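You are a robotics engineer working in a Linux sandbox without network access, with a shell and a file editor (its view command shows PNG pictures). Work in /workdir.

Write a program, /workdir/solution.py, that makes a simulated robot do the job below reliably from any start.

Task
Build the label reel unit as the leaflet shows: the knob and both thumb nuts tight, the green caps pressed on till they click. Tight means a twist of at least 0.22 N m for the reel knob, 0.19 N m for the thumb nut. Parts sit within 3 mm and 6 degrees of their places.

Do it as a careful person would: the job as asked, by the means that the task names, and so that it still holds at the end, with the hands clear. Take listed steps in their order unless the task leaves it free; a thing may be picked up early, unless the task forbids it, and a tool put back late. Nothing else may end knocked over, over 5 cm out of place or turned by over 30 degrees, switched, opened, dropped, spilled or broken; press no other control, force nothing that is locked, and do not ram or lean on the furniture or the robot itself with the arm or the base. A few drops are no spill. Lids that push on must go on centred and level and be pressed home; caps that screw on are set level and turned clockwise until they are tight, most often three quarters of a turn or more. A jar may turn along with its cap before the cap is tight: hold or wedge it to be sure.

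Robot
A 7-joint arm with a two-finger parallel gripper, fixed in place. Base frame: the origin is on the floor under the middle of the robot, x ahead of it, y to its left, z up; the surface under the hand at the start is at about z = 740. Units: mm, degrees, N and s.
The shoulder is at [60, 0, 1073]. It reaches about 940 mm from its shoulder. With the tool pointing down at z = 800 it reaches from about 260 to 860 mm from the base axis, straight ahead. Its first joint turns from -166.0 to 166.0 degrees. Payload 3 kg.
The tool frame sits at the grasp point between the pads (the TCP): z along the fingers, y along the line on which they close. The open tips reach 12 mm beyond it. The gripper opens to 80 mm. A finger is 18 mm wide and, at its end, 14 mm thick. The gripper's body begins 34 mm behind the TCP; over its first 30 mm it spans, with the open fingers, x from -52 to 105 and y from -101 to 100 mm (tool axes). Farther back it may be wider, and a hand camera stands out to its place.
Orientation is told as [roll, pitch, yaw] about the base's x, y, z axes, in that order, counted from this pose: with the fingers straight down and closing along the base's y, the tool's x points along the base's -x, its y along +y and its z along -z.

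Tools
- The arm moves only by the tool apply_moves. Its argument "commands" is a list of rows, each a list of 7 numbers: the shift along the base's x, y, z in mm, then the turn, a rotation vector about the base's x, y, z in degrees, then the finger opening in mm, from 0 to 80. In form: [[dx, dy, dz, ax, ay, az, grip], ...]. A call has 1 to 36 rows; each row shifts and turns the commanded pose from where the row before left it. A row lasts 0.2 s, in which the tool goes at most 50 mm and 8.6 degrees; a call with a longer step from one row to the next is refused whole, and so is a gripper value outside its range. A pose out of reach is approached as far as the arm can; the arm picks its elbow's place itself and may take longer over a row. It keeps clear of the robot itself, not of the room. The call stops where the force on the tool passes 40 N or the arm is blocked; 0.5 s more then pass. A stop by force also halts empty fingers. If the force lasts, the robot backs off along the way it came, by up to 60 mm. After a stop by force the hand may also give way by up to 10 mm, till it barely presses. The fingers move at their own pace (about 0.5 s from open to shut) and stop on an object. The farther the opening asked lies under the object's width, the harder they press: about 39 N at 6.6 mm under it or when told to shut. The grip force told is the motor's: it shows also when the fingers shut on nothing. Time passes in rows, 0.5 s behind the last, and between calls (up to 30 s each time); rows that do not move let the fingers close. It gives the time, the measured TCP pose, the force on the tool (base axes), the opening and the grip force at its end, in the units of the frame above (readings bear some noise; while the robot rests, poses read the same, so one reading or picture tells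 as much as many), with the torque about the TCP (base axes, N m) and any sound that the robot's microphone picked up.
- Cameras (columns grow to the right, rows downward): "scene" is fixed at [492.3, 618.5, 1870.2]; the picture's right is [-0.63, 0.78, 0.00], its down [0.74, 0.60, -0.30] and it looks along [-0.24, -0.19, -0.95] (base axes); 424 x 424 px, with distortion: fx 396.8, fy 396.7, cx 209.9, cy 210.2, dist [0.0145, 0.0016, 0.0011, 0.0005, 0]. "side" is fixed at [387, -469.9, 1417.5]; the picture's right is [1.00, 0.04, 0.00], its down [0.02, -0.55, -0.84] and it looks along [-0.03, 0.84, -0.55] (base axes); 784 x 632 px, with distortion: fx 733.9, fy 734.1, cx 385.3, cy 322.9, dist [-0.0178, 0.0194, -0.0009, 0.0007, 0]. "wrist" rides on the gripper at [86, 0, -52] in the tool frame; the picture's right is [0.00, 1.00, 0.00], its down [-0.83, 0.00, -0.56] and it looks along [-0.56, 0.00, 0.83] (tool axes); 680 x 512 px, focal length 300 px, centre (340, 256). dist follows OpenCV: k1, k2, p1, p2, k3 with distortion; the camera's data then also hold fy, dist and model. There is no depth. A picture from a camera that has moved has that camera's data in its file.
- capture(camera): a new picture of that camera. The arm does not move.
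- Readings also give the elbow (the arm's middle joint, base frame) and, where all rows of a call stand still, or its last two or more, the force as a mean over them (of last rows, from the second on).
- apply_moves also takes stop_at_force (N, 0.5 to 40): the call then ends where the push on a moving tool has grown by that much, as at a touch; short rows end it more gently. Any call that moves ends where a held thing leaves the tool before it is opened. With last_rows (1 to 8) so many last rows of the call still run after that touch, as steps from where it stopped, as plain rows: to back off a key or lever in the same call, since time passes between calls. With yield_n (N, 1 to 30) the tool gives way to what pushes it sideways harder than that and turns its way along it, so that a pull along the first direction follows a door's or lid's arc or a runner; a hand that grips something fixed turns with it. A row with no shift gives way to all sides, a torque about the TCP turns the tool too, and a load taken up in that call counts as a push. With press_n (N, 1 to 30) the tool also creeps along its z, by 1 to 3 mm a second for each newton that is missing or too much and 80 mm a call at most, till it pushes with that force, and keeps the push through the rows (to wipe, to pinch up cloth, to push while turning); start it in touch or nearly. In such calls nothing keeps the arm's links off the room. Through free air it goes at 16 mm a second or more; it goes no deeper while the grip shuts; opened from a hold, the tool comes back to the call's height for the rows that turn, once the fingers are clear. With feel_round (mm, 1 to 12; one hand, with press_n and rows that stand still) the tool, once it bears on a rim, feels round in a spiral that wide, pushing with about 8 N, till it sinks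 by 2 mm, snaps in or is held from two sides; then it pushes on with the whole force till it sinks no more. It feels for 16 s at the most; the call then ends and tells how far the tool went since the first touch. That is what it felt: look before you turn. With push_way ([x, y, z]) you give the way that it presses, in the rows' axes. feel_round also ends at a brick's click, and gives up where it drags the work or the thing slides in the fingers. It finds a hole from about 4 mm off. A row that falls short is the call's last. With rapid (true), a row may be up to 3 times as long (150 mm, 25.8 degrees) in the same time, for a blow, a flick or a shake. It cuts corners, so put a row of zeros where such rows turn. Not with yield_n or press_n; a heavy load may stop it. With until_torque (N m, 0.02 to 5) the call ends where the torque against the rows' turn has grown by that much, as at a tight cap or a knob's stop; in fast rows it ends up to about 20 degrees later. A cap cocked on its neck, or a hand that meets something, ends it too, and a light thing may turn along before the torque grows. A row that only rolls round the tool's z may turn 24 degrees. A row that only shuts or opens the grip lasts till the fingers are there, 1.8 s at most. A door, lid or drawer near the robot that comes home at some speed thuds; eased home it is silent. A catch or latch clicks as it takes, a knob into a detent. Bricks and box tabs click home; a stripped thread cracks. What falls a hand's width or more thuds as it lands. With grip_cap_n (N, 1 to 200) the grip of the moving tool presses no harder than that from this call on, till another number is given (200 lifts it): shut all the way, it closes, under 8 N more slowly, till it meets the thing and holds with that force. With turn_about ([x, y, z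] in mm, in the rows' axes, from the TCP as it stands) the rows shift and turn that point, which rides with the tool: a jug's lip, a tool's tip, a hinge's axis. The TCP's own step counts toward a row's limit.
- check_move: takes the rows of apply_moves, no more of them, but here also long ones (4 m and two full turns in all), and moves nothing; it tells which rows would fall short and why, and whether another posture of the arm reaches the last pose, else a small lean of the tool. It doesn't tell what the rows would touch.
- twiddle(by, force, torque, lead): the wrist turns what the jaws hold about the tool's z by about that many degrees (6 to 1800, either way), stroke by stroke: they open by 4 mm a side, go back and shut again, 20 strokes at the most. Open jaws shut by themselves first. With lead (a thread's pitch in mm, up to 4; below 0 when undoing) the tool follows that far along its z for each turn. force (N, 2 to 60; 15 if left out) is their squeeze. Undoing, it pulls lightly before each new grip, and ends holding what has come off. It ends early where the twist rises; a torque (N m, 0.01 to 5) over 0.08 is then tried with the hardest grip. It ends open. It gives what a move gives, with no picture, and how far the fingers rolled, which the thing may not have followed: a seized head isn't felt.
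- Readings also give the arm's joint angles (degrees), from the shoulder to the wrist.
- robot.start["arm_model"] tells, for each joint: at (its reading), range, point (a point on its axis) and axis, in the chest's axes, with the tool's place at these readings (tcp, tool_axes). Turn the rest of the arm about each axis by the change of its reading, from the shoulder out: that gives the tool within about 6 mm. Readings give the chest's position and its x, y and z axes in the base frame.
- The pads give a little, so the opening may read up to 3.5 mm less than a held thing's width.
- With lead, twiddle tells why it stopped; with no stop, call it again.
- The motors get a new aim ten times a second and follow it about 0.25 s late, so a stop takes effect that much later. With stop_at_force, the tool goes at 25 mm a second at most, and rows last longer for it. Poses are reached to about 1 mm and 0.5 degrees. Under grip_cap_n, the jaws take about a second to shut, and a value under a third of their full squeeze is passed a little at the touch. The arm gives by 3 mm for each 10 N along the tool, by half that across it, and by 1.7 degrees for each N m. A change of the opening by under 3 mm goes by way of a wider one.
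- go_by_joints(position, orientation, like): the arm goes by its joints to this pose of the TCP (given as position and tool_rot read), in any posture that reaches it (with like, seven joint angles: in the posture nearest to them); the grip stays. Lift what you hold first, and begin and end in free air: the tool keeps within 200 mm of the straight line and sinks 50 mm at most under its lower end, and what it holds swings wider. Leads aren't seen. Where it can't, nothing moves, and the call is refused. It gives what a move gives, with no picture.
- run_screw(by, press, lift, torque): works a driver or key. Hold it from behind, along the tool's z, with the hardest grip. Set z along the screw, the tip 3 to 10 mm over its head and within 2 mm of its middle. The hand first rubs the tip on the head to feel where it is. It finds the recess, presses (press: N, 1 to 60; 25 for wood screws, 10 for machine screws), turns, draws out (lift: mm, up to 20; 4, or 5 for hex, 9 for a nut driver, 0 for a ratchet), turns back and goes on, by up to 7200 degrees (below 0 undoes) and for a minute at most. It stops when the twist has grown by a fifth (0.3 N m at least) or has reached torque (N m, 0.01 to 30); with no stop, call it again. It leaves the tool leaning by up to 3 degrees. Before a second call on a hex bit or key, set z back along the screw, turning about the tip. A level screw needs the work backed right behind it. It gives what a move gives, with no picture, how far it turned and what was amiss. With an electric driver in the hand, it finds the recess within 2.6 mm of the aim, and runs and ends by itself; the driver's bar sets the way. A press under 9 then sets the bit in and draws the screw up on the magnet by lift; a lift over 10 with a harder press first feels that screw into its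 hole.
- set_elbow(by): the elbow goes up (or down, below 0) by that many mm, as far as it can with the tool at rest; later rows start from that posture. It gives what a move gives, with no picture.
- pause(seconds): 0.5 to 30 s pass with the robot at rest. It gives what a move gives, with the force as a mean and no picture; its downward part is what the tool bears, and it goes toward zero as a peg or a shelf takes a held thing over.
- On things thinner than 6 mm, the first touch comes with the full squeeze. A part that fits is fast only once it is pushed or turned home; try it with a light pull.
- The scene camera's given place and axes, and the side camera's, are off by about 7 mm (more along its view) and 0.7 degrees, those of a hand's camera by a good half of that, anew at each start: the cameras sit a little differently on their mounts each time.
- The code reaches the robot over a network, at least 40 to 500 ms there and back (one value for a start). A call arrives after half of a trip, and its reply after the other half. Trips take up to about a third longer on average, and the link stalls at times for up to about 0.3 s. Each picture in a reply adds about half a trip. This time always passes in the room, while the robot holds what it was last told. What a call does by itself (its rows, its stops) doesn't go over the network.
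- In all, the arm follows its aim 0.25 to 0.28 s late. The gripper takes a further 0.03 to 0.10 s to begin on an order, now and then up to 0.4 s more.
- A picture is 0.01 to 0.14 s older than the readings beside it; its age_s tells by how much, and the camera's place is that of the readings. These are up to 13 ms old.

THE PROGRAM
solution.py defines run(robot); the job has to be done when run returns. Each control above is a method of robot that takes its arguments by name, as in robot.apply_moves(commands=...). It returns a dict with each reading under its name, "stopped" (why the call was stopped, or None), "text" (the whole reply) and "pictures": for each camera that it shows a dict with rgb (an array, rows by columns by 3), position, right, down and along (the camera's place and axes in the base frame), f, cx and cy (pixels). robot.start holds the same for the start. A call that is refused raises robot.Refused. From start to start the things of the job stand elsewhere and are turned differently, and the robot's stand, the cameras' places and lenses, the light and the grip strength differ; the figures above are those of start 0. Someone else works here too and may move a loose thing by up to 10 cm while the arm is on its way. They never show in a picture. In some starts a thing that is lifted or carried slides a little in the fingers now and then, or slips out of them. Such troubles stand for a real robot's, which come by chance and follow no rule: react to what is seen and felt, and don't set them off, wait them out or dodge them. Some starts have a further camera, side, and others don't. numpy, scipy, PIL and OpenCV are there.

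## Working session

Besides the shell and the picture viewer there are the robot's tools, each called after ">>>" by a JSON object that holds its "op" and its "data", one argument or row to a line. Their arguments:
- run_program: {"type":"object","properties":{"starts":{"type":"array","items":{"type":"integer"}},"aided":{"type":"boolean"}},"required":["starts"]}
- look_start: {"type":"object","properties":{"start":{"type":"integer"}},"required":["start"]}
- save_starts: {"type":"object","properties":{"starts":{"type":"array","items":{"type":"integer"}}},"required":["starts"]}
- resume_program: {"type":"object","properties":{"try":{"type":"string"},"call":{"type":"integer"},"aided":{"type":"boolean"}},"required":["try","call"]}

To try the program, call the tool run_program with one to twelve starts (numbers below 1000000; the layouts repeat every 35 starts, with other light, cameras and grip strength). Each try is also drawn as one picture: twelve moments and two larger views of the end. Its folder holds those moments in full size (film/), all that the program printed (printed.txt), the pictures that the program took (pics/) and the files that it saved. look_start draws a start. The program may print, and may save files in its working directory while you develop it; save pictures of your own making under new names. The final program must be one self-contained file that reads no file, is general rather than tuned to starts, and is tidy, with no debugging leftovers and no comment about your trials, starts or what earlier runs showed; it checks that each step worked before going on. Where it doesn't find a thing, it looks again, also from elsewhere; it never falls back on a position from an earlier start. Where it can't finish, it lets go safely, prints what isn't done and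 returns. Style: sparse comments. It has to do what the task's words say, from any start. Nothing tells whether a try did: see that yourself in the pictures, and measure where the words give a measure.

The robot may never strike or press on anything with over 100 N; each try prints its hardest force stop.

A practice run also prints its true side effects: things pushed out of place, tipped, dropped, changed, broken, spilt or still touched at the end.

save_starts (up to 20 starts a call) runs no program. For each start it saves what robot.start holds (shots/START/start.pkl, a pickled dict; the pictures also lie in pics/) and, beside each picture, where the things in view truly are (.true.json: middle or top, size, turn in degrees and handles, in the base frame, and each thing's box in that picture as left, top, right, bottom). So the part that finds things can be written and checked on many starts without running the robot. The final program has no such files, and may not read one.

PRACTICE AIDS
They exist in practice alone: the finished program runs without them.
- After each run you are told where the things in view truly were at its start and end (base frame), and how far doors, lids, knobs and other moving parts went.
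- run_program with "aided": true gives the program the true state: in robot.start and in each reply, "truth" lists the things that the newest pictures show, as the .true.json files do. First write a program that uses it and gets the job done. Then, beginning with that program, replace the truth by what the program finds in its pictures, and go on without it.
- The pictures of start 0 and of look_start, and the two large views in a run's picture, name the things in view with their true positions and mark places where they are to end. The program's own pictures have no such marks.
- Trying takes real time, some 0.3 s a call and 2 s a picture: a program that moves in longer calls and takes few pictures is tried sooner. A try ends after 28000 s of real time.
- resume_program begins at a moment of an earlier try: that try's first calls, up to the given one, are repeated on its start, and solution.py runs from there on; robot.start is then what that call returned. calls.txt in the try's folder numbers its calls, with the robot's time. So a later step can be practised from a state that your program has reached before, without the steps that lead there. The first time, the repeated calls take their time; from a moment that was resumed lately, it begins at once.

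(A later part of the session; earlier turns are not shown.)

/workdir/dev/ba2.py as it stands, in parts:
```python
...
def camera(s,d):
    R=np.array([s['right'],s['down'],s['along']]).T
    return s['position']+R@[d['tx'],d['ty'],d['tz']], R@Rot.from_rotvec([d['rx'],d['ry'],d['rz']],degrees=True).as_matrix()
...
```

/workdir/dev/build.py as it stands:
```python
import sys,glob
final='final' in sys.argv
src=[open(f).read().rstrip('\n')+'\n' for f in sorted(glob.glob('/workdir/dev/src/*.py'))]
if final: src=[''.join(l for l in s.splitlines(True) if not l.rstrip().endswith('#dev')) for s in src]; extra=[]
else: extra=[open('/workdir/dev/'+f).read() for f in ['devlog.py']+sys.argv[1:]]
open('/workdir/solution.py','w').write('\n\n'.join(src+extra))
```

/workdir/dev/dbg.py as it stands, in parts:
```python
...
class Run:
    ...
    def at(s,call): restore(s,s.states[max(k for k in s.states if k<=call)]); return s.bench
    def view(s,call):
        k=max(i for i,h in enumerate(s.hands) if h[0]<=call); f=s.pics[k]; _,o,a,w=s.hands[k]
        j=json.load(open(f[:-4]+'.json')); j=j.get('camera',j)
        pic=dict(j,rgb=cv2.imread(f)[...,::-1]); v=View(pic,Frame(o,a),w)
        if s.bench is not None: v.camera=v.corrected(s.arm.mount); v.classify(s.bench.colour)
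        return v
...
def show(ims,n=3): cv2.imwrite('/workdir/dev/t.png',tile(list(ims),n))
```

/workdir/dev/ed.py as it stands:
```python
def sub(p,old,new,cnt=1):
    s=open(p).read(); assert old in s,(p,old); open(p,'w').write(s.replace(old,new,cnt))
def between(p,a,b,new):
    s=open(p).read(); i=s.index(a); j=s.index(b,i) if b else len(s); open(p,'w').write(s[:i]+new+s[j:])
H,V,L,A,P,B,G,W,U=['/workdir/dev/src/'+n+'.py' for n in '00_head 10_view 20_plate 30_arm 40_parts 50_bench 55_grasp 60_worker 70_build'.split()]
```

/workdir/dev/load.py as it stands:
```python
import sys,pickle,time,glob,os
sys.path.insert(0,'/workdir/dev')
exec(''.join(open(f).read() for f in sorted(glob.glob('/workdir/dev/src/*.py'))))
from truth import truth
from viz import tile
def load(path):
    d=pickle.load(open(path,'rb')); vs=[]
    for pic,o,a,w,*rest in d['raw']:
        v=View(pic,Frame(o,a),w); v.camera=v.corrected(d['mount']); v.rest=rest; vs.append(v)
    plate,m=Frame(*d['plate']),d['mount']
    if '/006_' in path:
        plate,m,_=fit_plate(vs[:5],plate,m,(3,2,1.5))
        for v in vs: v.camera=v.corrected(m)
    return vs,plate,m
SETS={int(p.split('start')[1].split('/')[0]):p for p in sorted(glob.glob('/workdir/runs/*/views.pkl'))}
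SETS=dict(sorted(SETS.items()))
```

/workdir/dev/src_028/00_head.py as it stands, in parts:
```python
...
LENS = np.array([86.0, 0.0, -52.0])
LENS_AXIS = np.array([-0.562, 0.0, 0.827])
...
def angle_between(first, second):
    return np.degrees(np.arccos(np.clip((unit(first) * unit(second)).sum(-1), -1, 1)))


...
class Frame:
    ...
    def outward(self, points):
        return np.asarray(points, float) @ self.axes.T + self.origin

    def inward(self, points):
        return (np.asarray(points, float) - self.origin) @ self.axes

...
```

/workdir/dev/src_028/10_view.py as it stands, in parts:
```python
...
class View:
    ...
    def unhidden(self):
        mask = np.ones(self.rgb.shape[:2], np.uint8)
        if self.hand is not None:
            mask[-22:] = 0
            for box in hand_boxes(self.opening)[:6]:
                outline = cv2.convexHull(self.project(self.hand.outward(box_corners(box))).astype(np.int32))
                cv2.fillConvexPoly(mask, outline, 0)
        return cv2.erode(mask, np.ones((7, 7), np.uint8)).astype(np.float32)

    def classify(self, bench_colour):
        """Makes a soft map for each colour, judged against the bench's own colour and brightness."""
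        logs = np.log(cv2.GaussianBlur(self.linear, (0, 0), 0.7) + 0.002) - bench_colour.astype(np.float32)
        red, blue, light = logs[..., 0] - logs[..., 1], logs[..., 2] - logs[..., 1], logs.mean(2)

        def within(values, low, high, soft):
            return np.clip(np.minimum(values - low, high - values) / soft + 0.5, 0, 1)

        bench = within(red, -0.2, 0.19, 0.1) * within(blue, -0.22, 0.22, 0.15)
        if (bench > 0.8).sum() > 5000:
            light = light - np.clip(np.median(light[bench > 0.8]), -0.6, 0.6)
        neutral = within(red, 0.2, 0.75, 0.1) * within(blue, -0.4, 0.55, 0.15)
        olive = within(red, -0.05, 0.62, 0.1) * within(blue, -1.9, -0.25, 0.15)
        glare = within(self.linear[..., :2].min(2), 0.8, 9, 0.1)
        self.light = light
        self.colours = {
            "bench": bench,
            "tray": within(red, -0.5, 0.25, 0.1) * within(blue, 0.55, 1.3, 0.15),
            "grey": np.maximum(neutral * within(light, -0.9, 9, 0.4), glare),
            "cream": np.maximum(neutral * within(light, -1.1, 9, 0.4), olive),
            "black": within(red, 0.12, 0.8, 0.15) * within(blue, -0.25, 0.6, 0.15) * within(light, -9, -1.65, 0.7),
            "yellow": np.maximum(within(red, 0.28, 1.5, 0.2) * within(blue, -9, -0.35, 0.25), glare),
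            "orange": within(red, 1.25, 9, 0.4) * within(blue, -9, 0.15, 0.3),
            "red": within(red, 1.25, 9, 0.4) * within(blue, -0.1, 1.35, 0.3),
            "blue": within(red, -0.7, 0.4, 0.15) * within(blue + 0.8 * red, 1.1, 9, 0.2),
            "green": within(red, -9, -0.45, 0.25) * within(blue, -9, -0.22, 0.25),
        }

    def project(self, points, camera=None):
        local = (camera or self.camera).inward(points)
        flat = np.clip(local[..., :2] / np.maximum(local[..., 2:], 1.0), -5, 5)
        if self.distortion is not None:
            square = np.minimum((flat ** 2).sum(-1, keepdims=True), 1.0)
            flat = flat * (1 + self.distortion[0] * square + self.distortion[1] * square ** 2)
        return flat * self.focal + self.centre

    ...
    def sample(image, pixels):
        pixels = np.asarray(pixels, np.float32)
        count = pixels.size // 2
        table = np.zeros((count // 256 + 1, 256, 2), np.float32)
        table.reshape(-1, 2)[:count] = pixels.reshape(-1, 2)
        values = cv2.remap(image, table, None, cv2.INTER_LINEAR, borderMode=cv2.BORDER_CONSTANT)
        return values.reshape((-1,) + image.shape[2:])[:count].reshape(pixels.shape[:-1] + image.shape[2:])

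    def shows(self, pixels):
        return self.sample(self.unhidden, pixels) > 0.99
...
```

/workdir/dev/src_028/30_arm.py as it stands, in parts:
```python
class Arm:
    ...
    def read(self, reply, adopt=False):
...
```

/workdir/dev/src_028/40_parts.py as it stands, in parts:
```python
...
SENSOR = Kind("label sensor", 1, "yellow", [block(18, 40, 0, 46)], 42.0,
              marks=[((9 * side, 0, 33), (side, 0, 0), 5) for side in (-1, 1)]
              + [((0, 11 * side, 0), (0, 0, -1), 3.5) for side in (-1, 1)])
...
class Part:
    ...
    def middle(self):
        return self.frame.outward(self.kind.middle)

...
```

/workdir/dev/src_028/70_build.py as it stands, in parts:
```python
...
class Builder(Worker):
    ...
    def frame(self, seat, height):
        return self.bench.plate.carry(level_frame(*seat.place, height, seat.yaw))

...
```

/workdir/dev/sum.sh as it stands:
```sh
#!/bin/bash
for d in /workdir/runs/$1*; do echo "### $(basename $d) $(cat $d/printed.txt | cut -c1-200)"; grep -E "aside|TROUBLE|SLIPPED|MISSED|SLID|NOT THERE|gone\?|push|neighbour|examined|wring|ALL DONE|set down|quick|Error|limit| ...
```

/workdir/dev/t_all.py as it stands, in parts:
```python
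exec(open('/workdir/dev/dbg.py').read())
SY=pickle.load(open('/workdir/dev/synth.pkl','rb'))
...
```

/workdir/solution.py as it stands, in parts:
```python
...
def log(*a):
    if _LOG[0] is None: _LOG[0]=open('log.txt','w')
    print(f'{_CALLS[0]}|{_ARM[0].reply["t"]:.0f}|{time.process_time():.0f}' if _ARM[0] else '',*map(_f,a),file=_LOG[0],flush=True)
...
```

```bash
cd /workdir/dev; grep -n "colours\[" src/*.py; grep -n "\.light\|\.linear\|unhidden" src/*.py | cut -c1-140; free -m; cat > /tmp/e.py <<'EOF'
exec(open('/workdir/dev/ed.py').read())
sub(V,"""        self.light = light
        self.colours = {""","""        maps = {""")
sub(V,"""            "green": within(red, -9, -0.45, 0.25) * within(blue, -9, -0.22, 0.25),
        }
""","""            "green": within(red, -9, -0.45, 0.25) * within(blue, -9, -0.22, 0.25),
        }
        self.light, self.colours = light, {name: np.uint8(255 * soft + 0.5) for name, soft in maps.items()}
""")
sub(V,"return cv2.erode(mask, np.ones((7, 7), np.uint8)).astype(np.float32)","return 255 * cv2.erode(mask, np.ones((7, 7), np.uint8))")
sub(V,"""        values = cv2.remap(image, table, None, cv2.INTER_LINEAR, borderMode=cv2.BORDER_CONSTANT)
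        return values.reshape((-1,) + image.shape[2:])[:count].reshape(pixels.shape[:-1] + image.shape[2:])
""","""        values = cv2.remap(image, table, None, cv2.INTER_LINEAR, borderMode=cv2.BORDER_CONSTANT)
        values = values.reshape((-1,) + image.shape[2:])[:count].reshape(pixels.shape[:-1] + image.shape[2:])
        return values / np.float32(255) if image.dtype == np.uint8 else values
""")
EOF
python3 /tmp/e.py; python3 t_survey.py 029_start71 | cut -c1-150 | head -24
```

```text
src/40_parts.py:182:        inside, outside, core = view.sample(view.colours[kind.colour], pixels)
src/50_bench.py:77:            most = np.maximum(most, view.sample(view.colours[colour], pixels) * shown)
src/50_bench.py:219:            votes.append(view.sample(cv2.blur(view.colours[kind.colour], (7, 7)), pixels) * shown[-1])
src/10_view.py:55:    def unhidden(self):
src/10_view.py:66:        logs = np.log(cv2.GaussianBlur(self.linear, (0, 0), 0.7) + 0.002) - bench_colour.astype(np.float32)
src/10_view.py:77:        glare = within(self.linear[..., :2].min(2), 0.8, 9, 0.1)
src/10_view.py:78:        self.light = light
src/10_view.py:110:        return self.sample(self.unhidden, pixels) > 0.99
src/10_view.py:125:        profile = sum(self.sample(self.linear, line + k * along) for k in (-1, 0, 1)) / 3
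src/20_plate.py:34:    logs = np.log(view.sample(cv2.GaussianBlur(view.linear, (0, 0), 0.7), pixels) + 0.003)
src/40_parts.py:197:            darker = np.percentile(view.sample(view.light, outer), 15) - view.sample(view.light, inner).mean()
src/50_bench.py:64:        logs = np.log(np.concatenate([view.sample(view.linear, view.project(spots))[view.shows(view.project(spots))]
               total        used        free      shared  buff/cache   available
Mem:            3987         404        3375          13         464        3582
Swap:              0           0           0
(97, 98)
bench (244, 286) 6.715642655000001
  find reel flange 0.95 0.95 [492.8 213.2 751.4] 
  find reel flange 0.75 0.75 [289.9 395.8 751.4] 
  find bearing bar 0.81 0.81 [626.2 -33.9 747.4] 
  find label roll 0.75 0.75 [354.4 508.1 770.4] 
  find label sensor 0.86 0.86 [469.9 664.8 763.4] 
  find drive roller 0.73 0.73 [886.9 114.5 772.4] 
  find pressure roller 0.76 0.76 [528.2 69.8 772.4] 
  find guide roller 0.85 0.85 [874.9 237.8 772.4] 
  find guide roller 0.73 0.73 [730.9 84.7 772.4] 
  find reel knob 0.78 0.78 [436.7 532.5 750.9] 
  find spacer collar 0.75 0.75 [382.7 357.2 747.4] 
  find thumb nut 0.76 0.76 [360.9 244.6 748.9] 
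  find thumb nut 0.73 0.73 [697.1 -135.7 748.9] 
  find shaft cap 0.93 0.93 [447.9 134.0 748.6] 
  find shaft cap 0.82 0.82 [713.2 335.9 748.6] 
done (248, 286) 158.13803051300002
Tue Dec 22 08:00:54 2026    /tmp/p

         19955483 function calls (19877813 primitive calls) in 157.604 seconds

   Ordered by: internal time
   List reduced from 465 to 8 due to restriction <8>
```

```bash
cd /workdir/dev; python3 build.py
```

```text
(no output)
```

>>> {"op": "run_program", "data": {
  "starts": [70,76,90,72,74,96,97,103,73,89],
  "aided": true
}}

```text
start 70: the program ran to its end; ended at 1415 s after 529 calls; force stops 0; side effects: none; picture: runs/030_start70/film.png
truly, at the start (base frame, mm): spacer collar middle [70.0, 741.0, 747.0], turned -79.0 degrees; reel flange middle [179.0, 589.0, 751.0], turned 164.0 degrees; reel flange middle [-16.0, 602.0, 751.0], turned 156.0 degrees; small label roll middle [214.0, 757.0, 770.0], turned -132.0 degrees; label sensor middle [239.0, 676.0, 763.0], turned -16.0 degrees; drive roller middle [681.0, 366.0, 772.0], turned 87.0 degrees; pressure roller middle [610.0, 351.0, 772.0], turned 142.0 degrees; guide roller middle [535.0, 69.0, 772.0], turned 48.0 degrees; guide roller middle [475.0, 294.0, 772.0], turned 50.0 degrees; bearing bar middle [200.0, 374.0, 747.0], turned 173.0 degrees; reel knob middle [68.0, 467.0, 750.0], turned -62.0 degrees; thumb nut middle [278.0, 238.0, 748.0], turned -53.0 degrees; thumb nut middle [729.0, 267.0, 748.0], turned -153.0 degrees; shaft cap middle [522.0, 430.0, 748.0], turned 19.0 degrees; shaft cap middle [542.0, 209.0, 748.0], turned -158.0 degrees; small parts tray middle [436.0, 221.0, 744.0], turned -45.0 degrees
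truly, at the end (base frame, mm): spacer collar middle [272.0, 547.0, 767.0], turned -101.0 degrees; reel flange middle [272.0, 547.0, 849.0], turned 89.0 degrees; reel flange middle [271.0, 548.0, 785.0], turned 103.0 degrees; small label roll middle [271.0, 548.0, 808.0], turned -162.0 degrees; label sensor middle [227.0, 489.0, 783.0], turned 135.0 degrees; drive roller middle [325.0, 423.0, 794.0], turned 12.0 degrees; pressure roller middle [343.0, 405.0, 794.0], turned -113.0 degrees; guide roller middle [367.0, 495.0, 794.0], turned 71.0 degrees; guide roller middle [417.0, 444.0, 794.0], turned 58.0 degrees; bearing bar middle [334.0, 413.0, 835.0], turned -45.0 degrees; reel knob middle [272.0, 547.0, 870.0], turned -134.0 degrees; thumb nut middle [368.0, 380.0, 850.0], turned -85.0 degrees; thumb nut middle [300.0, 448.0, 850.0], turned -169.0 degrees; shaft cap middle [367.0, 494.0, 835.0], turned 4.0 degrees; shaft cap middle [416.0, 445.0, 835.0], turned -158.0 degrees; roller tray middle [523.0, 310.0, 750.0], turned -45.0 degrees

start 76: the program ran to its end; ended at 1514 s after 506 calls; force stops 0; side effects: none; picture: runs/030_start76/film.png
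truly, at the start (base frame, mm): spacer collar middle [457.0, 477.0, 747.0], turned 61.0 degrees; reel flange middle [275.0, 235.0, 751.0], turned -37.0 degrees; reel flange middle [222.0, 381.0, 751.0], turned -64.0 degrees; small label roll middle [407.0, 419.0, 770.0], turned 84.0 degrees; label sensor middle [583.0, 384.0, 763.0], turned -118.0 degrees; drive roller middle [512.0, 93.0, 772.0], turned -9.0 degrees; pressure roller middle [592.0, -88.0, 772.0], turned -139.0 degrees; guide roller middle [426.0, 151.0, 772.0], turned -162.0 degrees; guide roller middle [752.0, 189.0, 772.0], turned -173.0 degrees; bearing bar middle [427.0, 79.0, 747.0], turned 136.0 degrees; reel knob middle [165.0, 466.0, 750.0], turned -112.0 degrees; thumb nut middle [410.0, 220.0, 748.0], turned 166.0 degrees; thumb nut middle [666.0, 323.0, 748.0], turned 21.0 degrees; shaft cap middle [904.0, 24.0, 748.0], turned 122.0 degrees; shaft cap middle [849.0, -9.0, 748.0], turned 104.0 degrees
truly, at the end (base frame, mm): spacer collar middle [484.0, 336.0, 767.0], turned 44.0 degrees; reel flange middle [484.0, 335.0, 849.0], turned -37.0 degrees; reel flange middle [483.0, 336.0, 785.0], turned -87.0 degrees; small label roll middle [484.0, 335.0, 808.0], turned 53.0 degrees; label sensor middle [439.0, 277.0, 783.0], turned -45.0 degrees; drive roller middle [537.0, 211.0, 794.0], turned 111.0 degrees; pressure roller middle [555.0, 192.0, 794.0], turned -162.0 degrees; guide roller middle [579.0, 282.0, 794.0], turned -155.0 degrees; guide roller middle [629.0, 232.0, 794.0], turned -143.0 degrees; bearing bar middle [546.0, 202.0, 835.0], turned 135.0 degrees; reel knob middle [484.0, 335.0, 870.0], turned -170.0 degrees; thumb nut middle [581.0, 168.0, 850.0], turned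 167.0 degrees; thumb nut middle [512.0, 236.0, 850.0], turned -10.0 degrees; shaft cap middle [629.0, 233.0, 835.0], turned 139.0 degrees; shaft cap middle [579.0, 282.0, 835.0], turned 118.0 degrees; roller tray middle [735.0, 98.0, 750.0], turned -45.0 degrees

start 90: the program ran to its end; ended at 1361 s after 453 calls; force stops 0; side effects: none; picture: runs/030_start90/film.png
truly, at the start (base frame, mm): spacer collar middle [308.0, 836.0, 747.0], turned 2.0 degrees; reel flange middle [318.0, 709.0, 751.0], turned 61.0 degrees; reel flange middle [26.0, 592.0, 751.0], turned 77.0 degrees; small label roll middle [145.0, 681.0, 770.0], turned 108.0 degrees; label sensor middle [113.0, 529.0, 763.0], turned 88.0 degrees; drive roller middle [791.0, 369.0, 772.0], turned -122.0 degrees; pressure roller middle [761.0, 330.0, 772.0], turned -137.0 degrees; guide roller middle [606.0, 433.0, 772.0], turned -110.0 degrees; guide roller middle [503.0, 524.0, 772.0], turned 46.0 degrees; bearing bar middle [281.0, 392.0, 747.0], turned -120.0 degrees; reel knob middle [220.0, 587.0, 750.0], turned -13.0 degrees; thumb nut middle [668.0, 352.0, 748.0], turned 135.0 degrees; thumb nut middle [457.0, 581.0, 748.0], turned 165.0 degrees; shaft cap middle [365.0, 327.0, 748.0], turned 84.0 degrees; shaft cap middle [496.0, 123.0, 748.0], turned 124.0 degrees
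truly, at the end (base frame, mm): spacer collar middle [342.0, 547.0, 767.0], turned 154.0 degrees; reel flange middle [342.0, 547.0, 785.0], turned 39.0 degrees; reel flange middle [342.0, 547.0, 849.0], turned 31.0 degrees; small label roll middle [343.0, 547.0, 808.0], turned 70.0 degrees; label sensor middle [297.0, 488.0, 783.0], turned -45.0 degrees; drive roller middle [396.0, 423.0, 794.0], turned -84.0 degrees; pressure roller middle [413.0, 405.0, 794.0], turned -47.0 degrees; guide roller middle [438.0, 494.0, 794.0], turned -117.0 degrees; guide roller middle [487.0, 445.0, 794.0], turned 38.0 degrees; bearing bar middle [405.0, 415.0, 835.0], turned 135.0 degrees; reel knob middle [342.0, 547.0, 870.0], turned 24.0 degrees; thumb nut middle [371.0, 448.0, 850.0], turned 119.0 degrees; thumb nut middle [439.0, 380.0, 850.0], turned 127.0 degrees; shaft cap middle [487.0, 445.0, 835.0], turned 54.0 degrees; shaft cap middle [438.0, 494.0, 835.0], turned 123.0 degrees; roller tray middle [593.0, 310.0, 750.0], turned -45.0 degrees

start 72: the program ran to its end; ended at 1637 s after 538 calls; force stops 0; side effects: none; picture: runs/030_start72/film.png
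truly, at the start (base frame, mm): spacer collar middle [471.0, 563.0, 747.0], turned 131.0 degrees; reel flange middle [132.0, 572.0, 751.0], turned 160.0 degrees; reel flange middle [261.0, 651.0, 751.0], turned 143.0 degrees; small label roll middle [209.0, 767.0, 770.0], turned -114.0 degrees; label sensor middle [211.0, 511.0, 763.0], turned 81.0 degrees; drive roller middle [697.0, 331.0, 772.0], turned 171.0 degrees; pressure roller middle [264.0, 438.0, 772.0], turned -75.0 degrees; guide roller middle [503.0, 490.0, 772.0], turned -61.0 degrees; guide roller middle [541.0, 164.0, 777.0], turned -3.0 degrees; bearing bar middle [284.0, 303.0, 747.0], turned 103.0 degrees; reel knob middle [10.0, 592.0, 750.0], turned -147.0 degrees; thumb nut middle [502.0, 306.0, 748.0], turned 133.0 degrees; thumb nut middle [775.0, 259.0, 748.0], turned 108.0 degrees; shaft cap middle [315.0, 426.0, 748.0], turned -82.0 degrees; shaft cap middle [315.0, 262.0, 748.0], turned -170.0 degrees
truly, at the end (base frame, mm): spacer collar middle [342.0, 547.0, 767.0], turned 118.0 degrees; reel flange middle [342.0, 547.0, 785.0], turned 122.0 degrees; reel flange middle [342.0, 547.0, 849.0], turned 106.0 degrees; small label roll middle [343.0, 547.0, 808.0], turned -150.0 degrees; label sensor middle [298.0, 488.0, 783.0], turned 135.0 degrees; drive roller middle [396.0, 423.0, 794.0], turned 112.0 degrees; pressure roller middle [414.0, 405.0, 794.0], turned -8.0 degrees; guide roller middle [487.0, 445.0, 794.0], turned -61.0 degrees; guide roller middle [438.0, 494.0, 794.0], turned 12.0 degrees; bearing bar middle [404.0, 414.0, 835.0], turned -45.0 degrees; reel knob middle [342.0, 547.0, 870.0], turned 138.0 degrees; thumb nut middle [439.0, 380.0, 850.0], turned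 62.0 degrees; thumb nut middle [371.0, 448.0, 850.0], turned 98.0 degrees; shaft cap middle [438.0, 494.0, 835.0], turned -120.0 degrees; shaft cap middle [487.0, 445.0, 835.0], turned 114.0 degrees; roller tray middle [593.0, 310.0, 750.0], turned -45.0 degrees

start 74: the program ran to its end; ended at 1439 s after 506 calls; force stops 0; side effects: none; picture: runs/030_start74/film.png
truly, at the start (base frame, mm): spacer collar middle [756.0, 293.0, 747.0], turned 20.0 degrees; reel flange middle [526.0, 99.0, 751.0], turned 74.0 degrees; reel flange middle [787.0, 163.0, 751.0], turned 165.0 degrees; small label roll middle [678.0, 207.0, 770.0], turned 90.0 degrees; label sensor middle [595.0, 250.0, 763.0], turned -155.0 degrees; drive roller middle [867.0, -250.0, 772.0], turned -95.0 degrees; pressure roller middle [879.0, -297.0, 772.0], turned 171.0 degrees; guide roller middle [578.0, -294.0, 777.0], turned -87.0 degrees; guide roller middle [814.0, -400.0, 772.0], turned 166.0 degrees; bearing bar middle [829.0, -47.0, 747.0], turned 94.0 degrees; reel knob middle [702.0, 302.0, 750.0], turned 84.0 degrees; thumb nut middle [623.0, -5.0, 748.0], turned -12.0 degrees; thumb nut middle [503.0, -127.0, 748.0], turned -148.0 degrees; shaft cap middle [818.0, -194.0, 748.0], turned 162.0 degrees; shaft cap middle [824.0, -248.0, 748.0], turned 140.0 degrees; small parts tray middle [556.0, -292.0, 744.0], turned -91.0 degrees
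truly, at the end (base frame, mm): spacer collar middle [729.0, 45.0, 767.0], turned 3.0 degrees; reel flange middle [729.0, 45.0, 849.0], turned 58.0 degrees; reel flange middle [729.0, 45.0, 785.0], turned 150.0 degrees; small label roll middle [729.0, 45.0, 808.0], turned 74.0 degrees; label sensor middle [656.0, 35.0, 783.0], turned 90.0 degrees; drive roller middle [679.0, -81.0, 794.0], turned 10.0 degrees; pressure roller middle [679.0, -106.0, 794.0], turned 81.0 degrees; guide roller middle [759.0, -60.0, 794.0], turned -72.0 degrees; guide roller middle [759.0, -130.0, 794.0], turned -135.0 degrees; bearing bar middle [679.0, -93.0, 835.0], turned 90.0 degrees; reel knob middle [729.0, 45.0, 870.0], turned 36.0 degrees; thumb nut middle [679.0, -45.0, 850.0], turned -45.0 degrees; thumb nut middle [679.0, -142.0, 850.0], turned -167.0 degrees; shaft cap middle [759.0, -60.0, 835.0], turned 152.0 degrees; shaft cap middle [759.0, -130.0, 835.0], turned 156.0 degrees; roller tray middle [739.0, -300.0, 750.0], turned -90.0 degrees

start 96: the program ran to its end; ended at 1449 s after 516 calls; force stops 0; side effects: none; picture: runs/030_start96/film.png
truly, at the start (base frame, mm): spacer collar middle [420.0, 563.0, 747.0], turned -130.0 degrees; reel flange middle [300.0, 527.0, 751.0], turned -103.0 degrees; reel flange middle [399.0, 698.0, 751.0], turned -87.0 degrees; small label roll middle [369.0, 260.0, 770.0], turned -12.0 degrees; label sensor middle [479.0, 633.0, 763.0], turned -104.0 degrees; drive roller middle [536.0, 173.0, 772.0], turned -164.0 degrees; pressure roller middle [756.0, 373.0, 772.0], turned 64.0 degrees; guide roller middle [847.0, 149.0, 772.0], turned 148.0 degrees; guide roller middle [651.0, 491.0, 772.0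], turned 60.0 degrees; bearing bar middle [459.0, 227.0, 747.0], turned 26.0 degrees; reel knob middle [191.0, 600.0, 750.0], turned -89.0 degrees; thumb nut middle [437.0, 327.0, 748.0], turned 96.0 degrees; thumb nut middle [633.0, 229.0, 750.0], turned 46.0 degrees; shaft cap middle [728.0, 160.0, 748.0], turned 131.0 degrees; shaft cap middle [803.0, 259.0, 748.0], turned -173.0 degrees; small parts tray middle [648.0, 150.0, 744.0], turned -45.0 degrees
truly, at the end (base frame, mm): spacer collar middle [483.0, 477.0, 767.0], turned -158.0 degrees; reel flange middle [483.0, 476.0, 785.0], turned -126.0 degrees; reel flange middle [483.0, 476.0, 849.0], turned -110.0 degrees; small label roll middle [484.0, 476.0, 808.0], turned -5.0 degrees; label sensor middle [439.0, 418.0, 783.0], turned -46.0 degrees; drive roller middle [537.0, 352.0, 794.0], turned -52.0 degrees; pressure roller middle [555.0, 334.0, 794.0], turned 169.0 degrees; guide roller middle [579.0, 424.0, 794.0], turned 170.0 degrees; guide roller middle [629.0, 374.0, 794.0], turned 67.0 degrees; bearing bar middle [547.0, 343.0, 835.0], turned -45.0 degrees; reel knob middle [484.0, 477.0, 870.0], turned -144.0 degrees; thumb nut middle [512.0, 378.0, 850.0], turned 67.0 degrees; thumb nut middle [581.0, 309.0, 850.0], turned -10.0 degrees; shaft cap middle [629.0, 374.0, 835.0], turned 108.0 degrees; shaft cap middle [579.0, 424.0, 835.0], turned 172.0 degrees; roller tray middle [735.0, 240.0, 750.0], turned -45.0 degrees

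start 97: the program ran to its end; ended at 1400 s after 467 calls; force stops 0; side effects: none; picture: runs/030_start97/film.png
truly, at the start (base frame, mm): spacer collar middle [477.0, 552.0, 747.0], turned 87.0 degrees; reel flange middle [189.0, 723.0, 751.0], turned 4.0 degrees; reel flange middle [26.0, 633.0, 751.0], turned 172.0 degrees; small label roll middle [410.0, 607.0, 770.0], turned -105.0 degrees; label sensor middle [37.0, 761.0, 763.0], turned -25.0 degrees; drive roller middle [637.0, 510.0, 772.0], turned -149.0 degrees; pressure roller middle [527.0, 519.0, 772.0], turned 132.0 degrees; guide roller middle [585.0, 465.0, 772.0], turned -28.0 degrees; guide roller middle [457.0, 300.0, 777.0], turned -5.0 degrees; bearing bar middle [228.0, 494.0, 747.0], turned 150.0 degrees; reel knob middle [358.0, 676.0, 750.0], turned -30.0 degrees; thumb nut middle [322.0, 370.0, 748.0], turned -126.0 degrees; thumb nut middle [349.0, 210.0, 748.0], turned 85.0 degrees; shaft cap middle [297.0, 327.0, 748.0], turned 95.0 degrees; shaft cap middle [640.0, 405.0, 748.0], turned -150.0 degrees; roller tray middle [523.0, 381.0, 750.0], turned -45.0 degrees
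truly, at the end (base frame, mm): spacer collar middle [271.0, 618.0, 767.0], turned 124.0 degrees; reel flange middle [272.0, 618.0, 785.0], turned -32.0 degrees; reel flange middle [272.0, 618.0, 849.0], turned 127.0 degrees; small label roll middle [271.0, 618.0, 808.0], turned -120.0 degrees; label sensor middle [227.0, 559.0, 783.0], turned -45.0 degrees; drive roller middle [325.0, 493.0, 794.0], turned -74.0 degrees; pressure roller middle [343.0, 476.0, 794.0], turned -138.0 degrees; guide roller middle [416.0, 516.0, 794.0], turned -28.0 degrees; guide roller middle [367.0, 565.0, 794.0], turned -13.0 degrees; bearing bar middle [335.0, 484.0, 835.0], turned 135.0 degrees; reel knob middle [272.0, 618.0, 870.0], turned -63.0 degrees; thumb nut middle [368.0, 450.0, 850.0], turned -163.0 degrees; thumb nut middle [300.0, 519.0, 850.0], turned 60.0 degrees; shaft cap middle [367.0, 565.0, 835.0], turned 177.0 degrees; shaft cap middle [416.0, 515.0, 835.0], turned -174.0 degrees; roller tray middle [523.0, 381.0, 750.0], turned -45.0 degrees

start 103: the program ran to its end; ended at 1491 s after 482 calls; force stops 0; side effects: none; picture: runs/030_start103/film.png
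truly, at the start (base frame, mm): spacer collar middle [512.0, 633.0, 747.0], turned -101.0 degrees; reel flange middle [590.0, 508.0, 751.0], turned -35.0 degrees; reel flange middle [213.0, 460.0, 751.0], turned 143.0 degrees; small label roll middle [370.0, 587.0, 770.0], turned -114.0 degrees; label sensor middle [305.0, 723.0, 763.0], turned -85.0 degrees; drive roller middle [740.0, 145.0, 772.0], turned -51.0 degrees; pressure roller middle [725.0, 25.0, 772.0], turned 58.0 degrees; guide roller middle [463.0, 200.0, 772.0], turned -152.0 degrees; guide roller middle [743.0, 394.0, 772.0], turned 42.0 degrees; bearing bar middle [409.0, 380.0, 747.0], turned 141.0 degrees; reel knob middle [280.0, 544.0, 750.0], turned 95.0 degrees; thumb nut middle [364.0, 331.0, 748.0], turned 44.0 degrees; thumb nut middle [802.0, 74.0, 748.0], turned -132.0 degrees; shaft cap middle [675.0, 475.0, 748.0], turned 176.0 degrees; shaft cap middle [536.0, 114.0, 748.0], turned 139.0 degrees; small parts tray middle [648.0, 150.0, 744.0], turned -45.0 degrees
truly, at the end (base frame, mm): spacer collar middle [483.0, 477.0, 767.0], turned -109.0 degrees; reel flange middle [484.0, 477.0, 785.0], turned -34.0 degrees; reel flange middle [483.0, 476.0, 849.0], turned 113.0 degrees; small label roll middle [484.0, 477.0, 808.0], turned -129.0 degrees; label sensor middle [439.0, 418.0, 783.0], turned -45.0 degrees; drive roller middle [537.0, 353.0, 794.0], turned 69.0 degrees; pressure roller middle [555.0, 334.0, 794.0], turned -167.0 degrees; guide roller middle [629.0, 374.0, 794.0], turned -137.0 degrees; guide roller middle [580.0, 424.0, 794.0], turned 42.0 degrees; bearing bar middle [546.0, 343.0, 835.0], turned 135.0 degrees; reel knob middle [484.0, 477.0, 870.0],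 turned 50.0 degrees; thumb nut middle [581.0, 309.0, 850.0], turned 14.0 degrees; thumb nut middle [512.0, 378.0, 850.0], turned -126.0 degrees; shaft cap middle [629.0, 374.0, 835.0], turned 168.0 degrees; shaft cap middle [579.0, 424.0, 835.0], turned 139.0 degrees; roller tray middle [735.0, 240.0, 750.0], turned -45.0 degrees

start 73: the program ran to its end; ended at 1366 s after 468 calls; force stops 0; side effects: none; picture: runs/030_start73/film.png
truly, at the start (base frame, mm): spacer collar middle [362.0, 605.0, 747.0], turned -84.0 degrees; reel flange middle [285.0, 403.0, 751.0], turned -98.0 degrees; reel flange middle [186.0, 520.0, 751.0], turned 41.0 degrees; small label roll middle [421.0, 793.0, 770.0], turned 122.0 degrees; label sensor middle [376.0, 544.0, 763.0], turned 73.0 degrees; drive roller middle [844.0, 64.0, 772.0], turned 48.0 degrees; pressure roller middle [904.0, 240.0, 772.0], turned 50.0 degrees; guide roller middle [676.0, 213.0, 772.0], turned -99.0 degrees; guide roller middle [833.0, 370.0, 772.0], turned 43.0 degrees; bearing bar middle [383.0, 314.0, 747.0], turned -147.0 degrees; reel knob middle [375.0, 673.0, 750.0], turned -135.0 degrees; thumb nut middle [488.0, 301.0, 748.0], turned -56.0 degrees; thumb nut middle [452.0, 224.0, 748.0], turned -153.0 degrees; shaft cap middle [722.0, 363.0, 748.0], turned 141.0 degrees; shaft cap middle [495.0, 182.0, 748.0], turned -133.0 degrees
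truly, at the end (base frame, mm): spacer collar middle [483.0, 477.0, 767.0], turned -38.0 degrees; reel flange middle [484.0, 476.0, 785.0], turned -113.0 degrees; reel flange middle [484.0, 476.0, 849.0], turned 10.0 degrees; small label roll middle [484.0, 478.0, 808.0], turned 129.0 degrees; label sensor middle [439.0, 418.0, 783.0], turned 134.0 degrees; drive roller middle [538.0, 353.0, 794.0], turned 176.0 degrees; pressure roller middle [555.0, 335.0, 794.0], turned -39.0 degrees; guide roller middle [579.0, 424.0, 794.0], turned -92.0 degrees; guide roller middle [629.0, 374.0, 794.0], turned 126.0 degrees; bearing bar middle [547.0, 344.0, 835.0], turned 135.0 degrees; reel knob middle [484.0, 477.0, 870.0], turned 178.0 degrees; thumb nut middle [581.0, 309.0, 850.0], turned -89.0 degrees; thumb nut middle [512.0, 378.0, 850.0], turned -167.0 degrees; shaft cap middle [629.0, 374.0, 835.0], turned 113.0 degrees; shaft cap middle [579.0, 424.0, 835.0], turned -141.0 degrees; roller tray middle [735.0, 240.0, 750.0], turned -45.0 degrees

start 89: the program ran to its end; ended at 1481 s after 531 calls; force stops 0; side effects: none; picture: runs/030_start89/film.png
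truly, at the start (base frame, mm): spacer collar middle [773.0, 35.0, 747.0], turned -88.0 degrees; reel flange middle [476.0, -107.0, 751.0], turned -45.0 degrees; reel flange middle [469.0, 321.0, 751.0], turned 94.0 degrees; small label roll middle [707.0, 226.0, 770.0], turned -83.0 degrees; label sensor middle [485.0, 83.0, 763.0], turned -174.0 degrees; drive roller middle [790.0, -60.0, 772.0], turned -169.0 degrees; pressure roller middle [444.0, -376.0, 772.0], turned -36.0 degrees; guide roller middle [870.0, -390.0, 772.0], turned -132.0 degrees; guide roller middle [806.0, -117.0, 772.0], turned 163.0 degrees; bearing bar middle [480.0, 10.0, 747.0], turned 176.0 degrees; reel knob middle [598.0, 130.0, 750.0], turned -8.0 degrees; thumb nut middle [579.0, -246.0, 753.0], turned 88.0 degrees; thumb nut middle [482.0, -242.0, 748.0], turned -56.0 degrees; shaft cap middle [648.0, -469.0, 748.0], turned -11.0 degrees; shaft cap middle [490.0, -375.0, 748.0], turned 57.0 degrees; small parts tray middle [564.0, -302.0, 744.0], turned -90.0 degrees
truly, at the end (base frame, mm): spacer collar middle [679.0, 45.0, 767.0], turned -50.0 degrees; reel flange middle [679.0, 45.0, 785.0], turned -31.0 degrees; reel flange middle [679.0, 46.0, 849.0], turned 56.0 degrees; small label roll middle [679.0, 44.0, 808.0], turned -106.0 degrees; label sensor middle [606.0, 36.0, 783.0], turned 90.0 degrees; drive roller middle [629.0, -81.0, 794.0], turned -140.0 degrees; pressure roller middle [629.0, -106.0, 794.0], turned 100.0 degrees; guide roller middle [710.0, -130.0, 794.0], turned 2.0 degrees; guide roller middle [709.0, -60.0, 794.0], turned 122.0 degrees; bearing bar middle [629.0, -93.0, 835.0], turned 90.0 degrees; reel knob middle [679.0, 45.0, 870.0], turned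 16.0 degrees; thumb nut middle [629.0, -142.0, 850.0], turned 48.0 degrees; thumb nut middle [629.0, -45.0, 850.0], turned -59.0 degrees; shaft cap middle [709.0, -60.0, 835.0], turned -4.0 degrees; shaft cap middle [709.0, -130.0, 835.0], turned 48.0 degrees; roller tray middle [689.0, -300.0, 750.0], turned -90.0 degrees
```

```bash
cd /workdir/dev; cp -r src src_030; W=130 ./sum.sh 030 | grep -v "set down" ; grep -h "home" ../runs/030*/log.txt | awk '{print $3,$4}' | sort | uniq -c | sort -k2 | tr '\n' ';'
```

```text
### 030_start103 
38|77|56 == aside bearing bar [-59.1 -106.2 -13.0]
185|572|77   wring 0.34 grip 30.10
333|908|101   MISSED tcp [61.6 149.9 -4.4] F [-0.1 -0.3 -0.1] Mz 0.00 w 32.10 0.00 
343|932|105   examined 1.03 [637.1 528.3 748.1] axis [0.0 0.0 10.0] TRUE err [-0.9 -0.7 0.1] tilt 0 vs 0
375|1005|116   hold 0.50 [2.8 -0.0 0.1] 0.04 0.81 SLID
431|1257|120   wring 0.33 grip 30.00
479|1486|122   wring 0.31 grip 29.80
482|1490|122 ALL DONE
### 030_start70 
37|66|55 == aside bearing bar [-3.0 -157.7 -13.0]
191|530|73   wring 0.33 grip 23.40
361|873|99   hold 0.39 [2.3 -0.0 0.6] 0.31 0.70 SLID
437|1135|104   wring 0.28 grip 22.90
463|1175|104   quick turns
526|1411|107   wring 0.29 grip 22.50
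529|1415|107 ALL DONE
### 030_start72 
93|216|62   hold 0.56 [-0.1 -0.0 3.6] 0.04 0.80 SLID
170|535|69   wring 0.33 grip 40.10
277|768|90   gone? thumb nut [502.0 305.3 749.4] 0.19 1.00
329|882|103   examined 0.93 [314.5 261.8 748.3] axis [-1.9 9.8 0.0] TRUE err [-0.5 -0.2 0.3] tilt 90 vs 90
348|929|109   examined 0.95 [314.9 260.8 748.6] axis [2.2 -9.8 0.0] TRUE err [-0.1 -1.2 0.6] tilt 90 vs 90
376|1001|128   examined 1.13 [555.4 234.9 748.7] axis [-1.2 -9.9 0.0] TRUE err [0.4 -1.1 0.7] tilt 90 vs 90
401|1060|135   examined 1.03 [557.0 234.1 748.6] axis [0.0 0.0 10.0] TRUE err [-0.0 -0.9 0.6] tilt 0 vs 0
488|1391|144   wring 0.33 grip 40.10
535|1632|149   wring 0.31 grip 40.30
538|1637|149 ALL DONE
### 030_start73 
43|103|57   gone? spacer collar [362.0 604.9 747.4] 0.00 1.00
179|512|73   wring 0.35 grip 41.10
407|1120|114   wring 0.32 grip 41.50
465|1362|118   wring 0.30 grip 40.70
468|1366|118 ALL DONE
### 030_start74 
37|65|65 == aside thumb nut [-24.5 -90.8 -11.5]
55|126|67 == aside bearing bar [16.5 114.7 -13.0]
207|570|91   wring 0.34 grip 43.80
446|1198|132   wring 0.30 grip 43.90
503|1434|134   wring 0.30 grip 44.30
506|1439|134 ALL DONE
### 030_start76 
178|539|251   wring 0.34 grip 24.90
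447|1268|314   wring 0.29 grip 24.90
503|1509|318   wring 0.30 grip 25.00
506|1514|318 ALL DONE
### 030_start89 
170|488|69   wring 0.42 grip 36.90
207|563|74   SLIPPED [43.2 39.9 158.8] from [29.6 125.6 12.0]
224|599|80   examined 0.86 [805.5 -107.9 752.6] axis [9.4 -3.4 0.0] TRUE err [0.5 0.1 -0.4] tilt 90 vs 90
227|606|81   gone? guide roller [805.2 -117.5 772.2] -0.16 0.76
252|669|93   examined 0.96 [567.8 151.2 753.2] axis [-5.7 -8.2 0.0] TRUE err [-0.2 0.2 0.2] tilt 90 vs 90
277|733|104   examined 0.92 [585.0 200.8 771.7] axis [0.0 0.0 10.0] TRUE err [-0.0 -0.2 -0.3] tilt 0 vs 0
475|1253|135   wring 0.35 grip 37.20
528|1477|138   wring 0.33 grip 36.80
531|1481|138 ALL DONE
### 030_start90 
129|285|68   gone? reel knob [221.0 586.8 750.2] 0.00 1.00
180|531|72   wring 0.36 grip 44.00
403|1120|103   wring 0.30 grip 44.50
450|1357|107   wring 0.32 grip 44.00
453|1361|107 ALL DONE
### 030_start96 
168|503|69   wring 0.37 grip 25.40
415|1126|105   wring 0.25 grip 24.70
441|1168|105   quick turns
456|1195|109   hold 0.35 [1.4 -0.0 -1.4] 6.99 0.89 SLID
456|1195|109   TROUBLE the thumb nut has shifted in the fingers
473|1234|113   examined 0.99 [448.5 271.1 749.2] axis [0.0 0.0 10.0] TRUE err [-0.5 0.1 1.2] tilt 0 vs 0
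513|1445|115   wring 0.31 grip 25.00
516|1449|116 ALL DONE
### 030_start97 
37|68|60 == aside reel knob [-54.9 116.6 -9.5]
55|131|63 == aside bearing bar [-18.3 -103.7 -13.0]
204|584|85   wring 0.34 grip 38.00
418|1163|114   wring 0.35 grip 38.30
464|1395|117   wring 0.31 grip 38.20
467|1399|117 ALL DONE
      1 True 66.05;      2 True 66.10;      1 True 66.20;      2 True 66.30;      7 True 66.40;      2 True 66.50;      1 True 66.55;      2 True 66.60;      1 True 66.70;      1 True 67.00;
```

View /workdir/runs/030_start70/film.png

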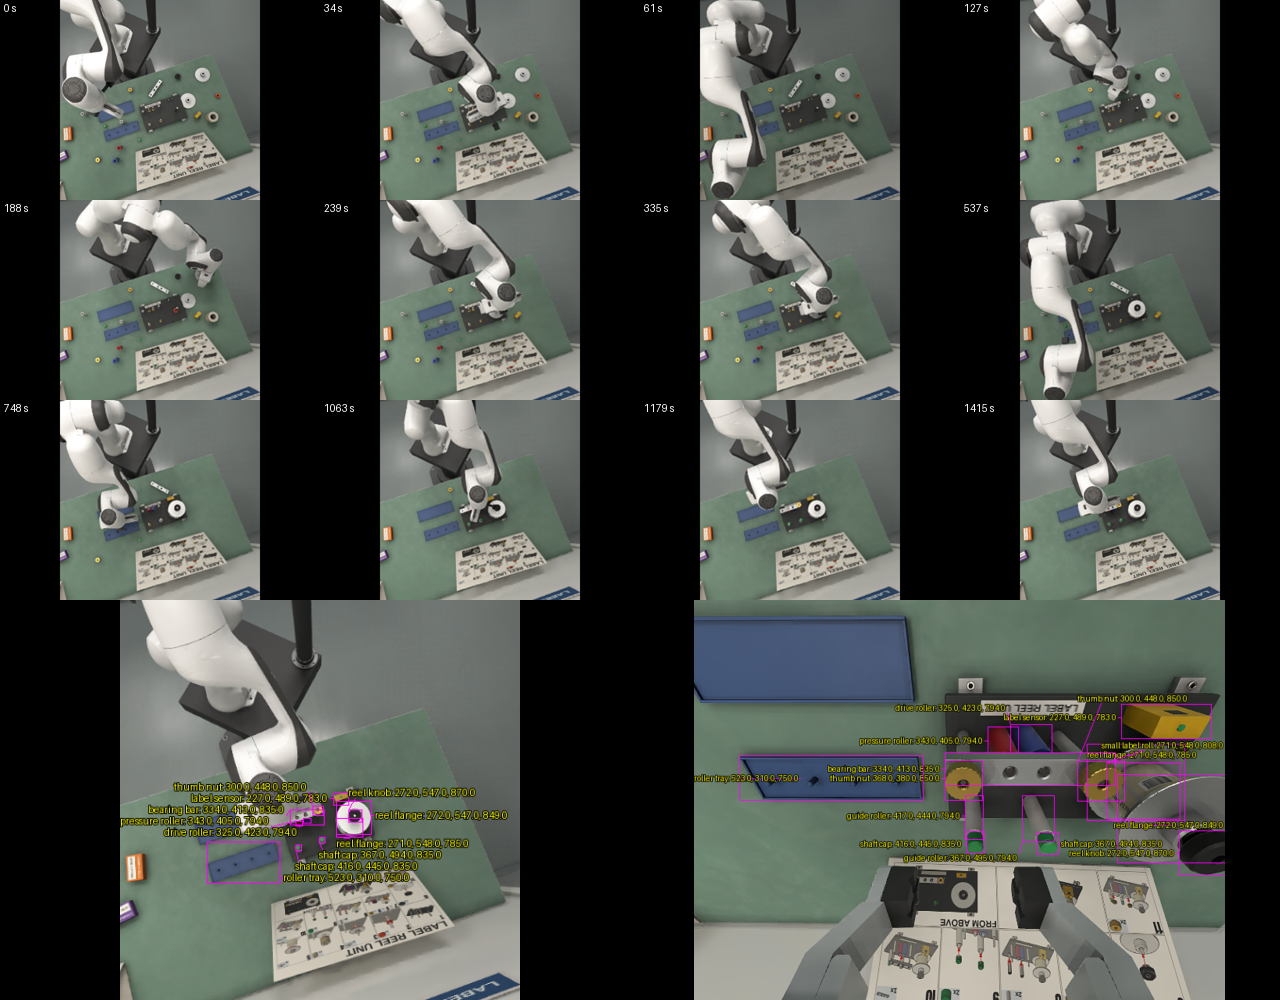

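```bash
cd /workdir/dev; cat > /tmp/v.py <<'EOF'
exec(open('/workdir/dev/dbg.py').read())
r=Run('030_start90'); b=r.bench; c0=min(r.states)
# sensor crops from many sides, before and after fitting
out=[]
for st,rng in ((c0,range(0,260)),(max(r.states),range(300,460))):
    b=r.at(st); p=[p for p in b.parts if p.kind is SENSOR][0]; best={}
    for h in r.hands:
        if h[0] not in rng: continue
        eye=Frame(h[1],h[2]).outward(LENS); d=p.frame.inward(eye); side=int(d[0]>0)
        ax=h[2]@LENS_AXIS
        if angle_between(p.middle-eye,ax)>42: continue
        s=abs(d[0])/np.linalg.norm(d)**3
        best.setdefault(side,[]).append((s,h[0]))
    for side in (0,1):
        for s,c in sorted(best.get(side,[]),reverse=True)[:2]:
            v=r.view(c); q=v.project(p.middle[None])[0]; k=max(int(300*45/np.linalg.norm(v.camera.origin-p.middle)),20)
            im=cv2.getRectSubPix(np.ascontiguousarray(v.rgb[...,::-1]),(2*k,2*k),tuple(map(float,q))); im=cv2.resize(im,(280,280),interpolation=cv2.INTER_CUBIC)
            cv2.putText(im,f'side{side} c{c}',(5,20),0,.6,(255,255,255),2); out.append(im)
show(out,4)
EOF
python3 /tmp/v.py; ls *.png ../runs/00[1-4]*/pics | head -40
```

```text
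l11.png
l14.png
l16.png
l19.png
l21.png
l23.png
l7.png
scenes0.png
scenes1.png
scenes2.png
t.png
t16.png
t2.png
t_collar.png
t_knob.png

../runs/003_start0/pics:
000_scene.json
000_scene.png
000_side.json
000_side.png
000_wrist.json
000_wrist.png
002_wrist.json
002_wrist.png
004_wrist.json
004_wrist.png
007_wrist.json
007_wrist.png
009_wrist.json
009_wrist.png
011_wrist.json
011_wrist.png
014_wrist.json
014_wrist.png
016_wrist.json
016_wrist.png
019_wrist.json
019_wrist.png
021_wrist.json
```

View /workdir/dev/t.png

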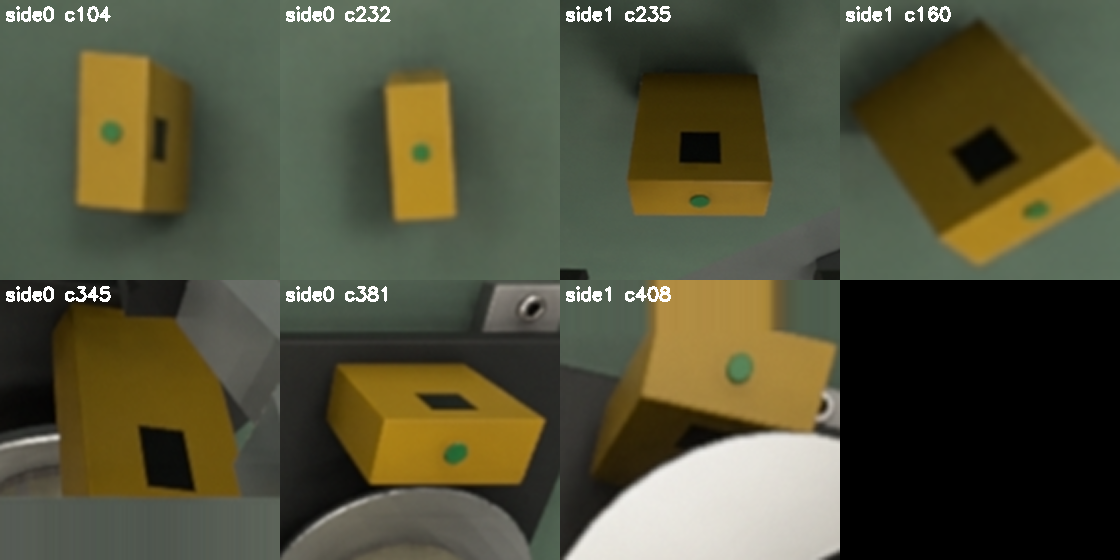

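```bash
cd /workdir/dev; cat build.py; python3 build.py final; cd ..; wc solution.py; python3 -m pyflakes solution.py 2>&1 | head; python3 - <<'EOF'
import ast,re,collections
s=open('/workdir/solution.py').read(); t=ast.parse(s)
print('longest',sorted((len(l),i+1) for i,l in enumerate(s.splitlines()))[-12:])
print('over120',sum(len(l)>120 for l in s.splitlines()))
words=collections.Counter(re.findall(r'\w+',s))
defs=[n.name for n in ast.walk(t) if isinstance(n,(ast.FunctionDef,ast.ClassDef))]
print('unused defs',[d for d in defs if words[d]<2])
print('once-used consts/attrs',[w for w in set(re.findall(r'\b[A-Z_]{3,}\b',s)) if words[w]<2],[a for a in set(re.findall(r'self\.(\w+)',s)) if words[a]<2])
for f in ast.walk(t):
    if isinstance(f,ast.FunctionDef):
        st={n.id for n in ast.walk(f) if isinstance(n,ast.Name) and isinstance(n.ctx,ast.Store)}|{a.arg for a in f.args.args}
        ld={n.id for n in ast.walk(f) if isinstance(n,ast.Name) and isinstance(n.ctx,ast.Load)}
        u=st-ld-{'_','self'}
        if u: print('unused in',f.name,u)
print([l.strip() for l in s.splitlines() if '#' in l or 'print(' in l or 'open(' in l or 'log(' in l and 'np.log' not in l or 'truth' in l])
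EOF
```

```text
import sys,glob
final='final' in sys.argv
src=[open(f).read().rstrip('\n')+'\n' for f in sorted(glob.glob('/workdir/dev/src/*.py'))]
if final: src=[''.join(l for l in s.splitlines(True) if not l.rstrip().endswith('#dev')) for s in src]; extra=[]
else: extra=[open('/workdir/dev/'+f).read() for f in ['devlog.py']+sys.argv[1:]]
open('/workdir/solution.py','w').write('\n\n'.join(src+extra))
 1889 10988 95932 solution.py
python3.13: No module named pyflakes
longest [(124, 981), (124, 1252), (124, 1306), (126, 1327), (127, 1100), (128, 1119), (132, 432), (132, 1209), (132, 1540), (134, 1253), (136, 1246), (138, 1243)]
over120 23
unused defs ['run']
once-used consts/attrs ['TM_CCOEFF_NORMED', 'SPINDLE_SHOULDER', 'MORPH_ELLIPSE', 'INTER_LINEAR', 'TCP', 'BORDER_CONSTANT', 'MORPH_OPEN'] []
unused in any_hold {'held'}
['# The base plate, from the middle of its top: x to the right, y away from its label.', '# The threaded parts: their pitch, their height when home, and the twists in N m that they need and are given.', '# A weak grip slides round the knurl; quick turns then take the part further than slow ones.', 'print(f"Stopped: {trouble}. Not done: " + ", ".join(seat.kind.name for seat in STEPS[done:]))']
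```

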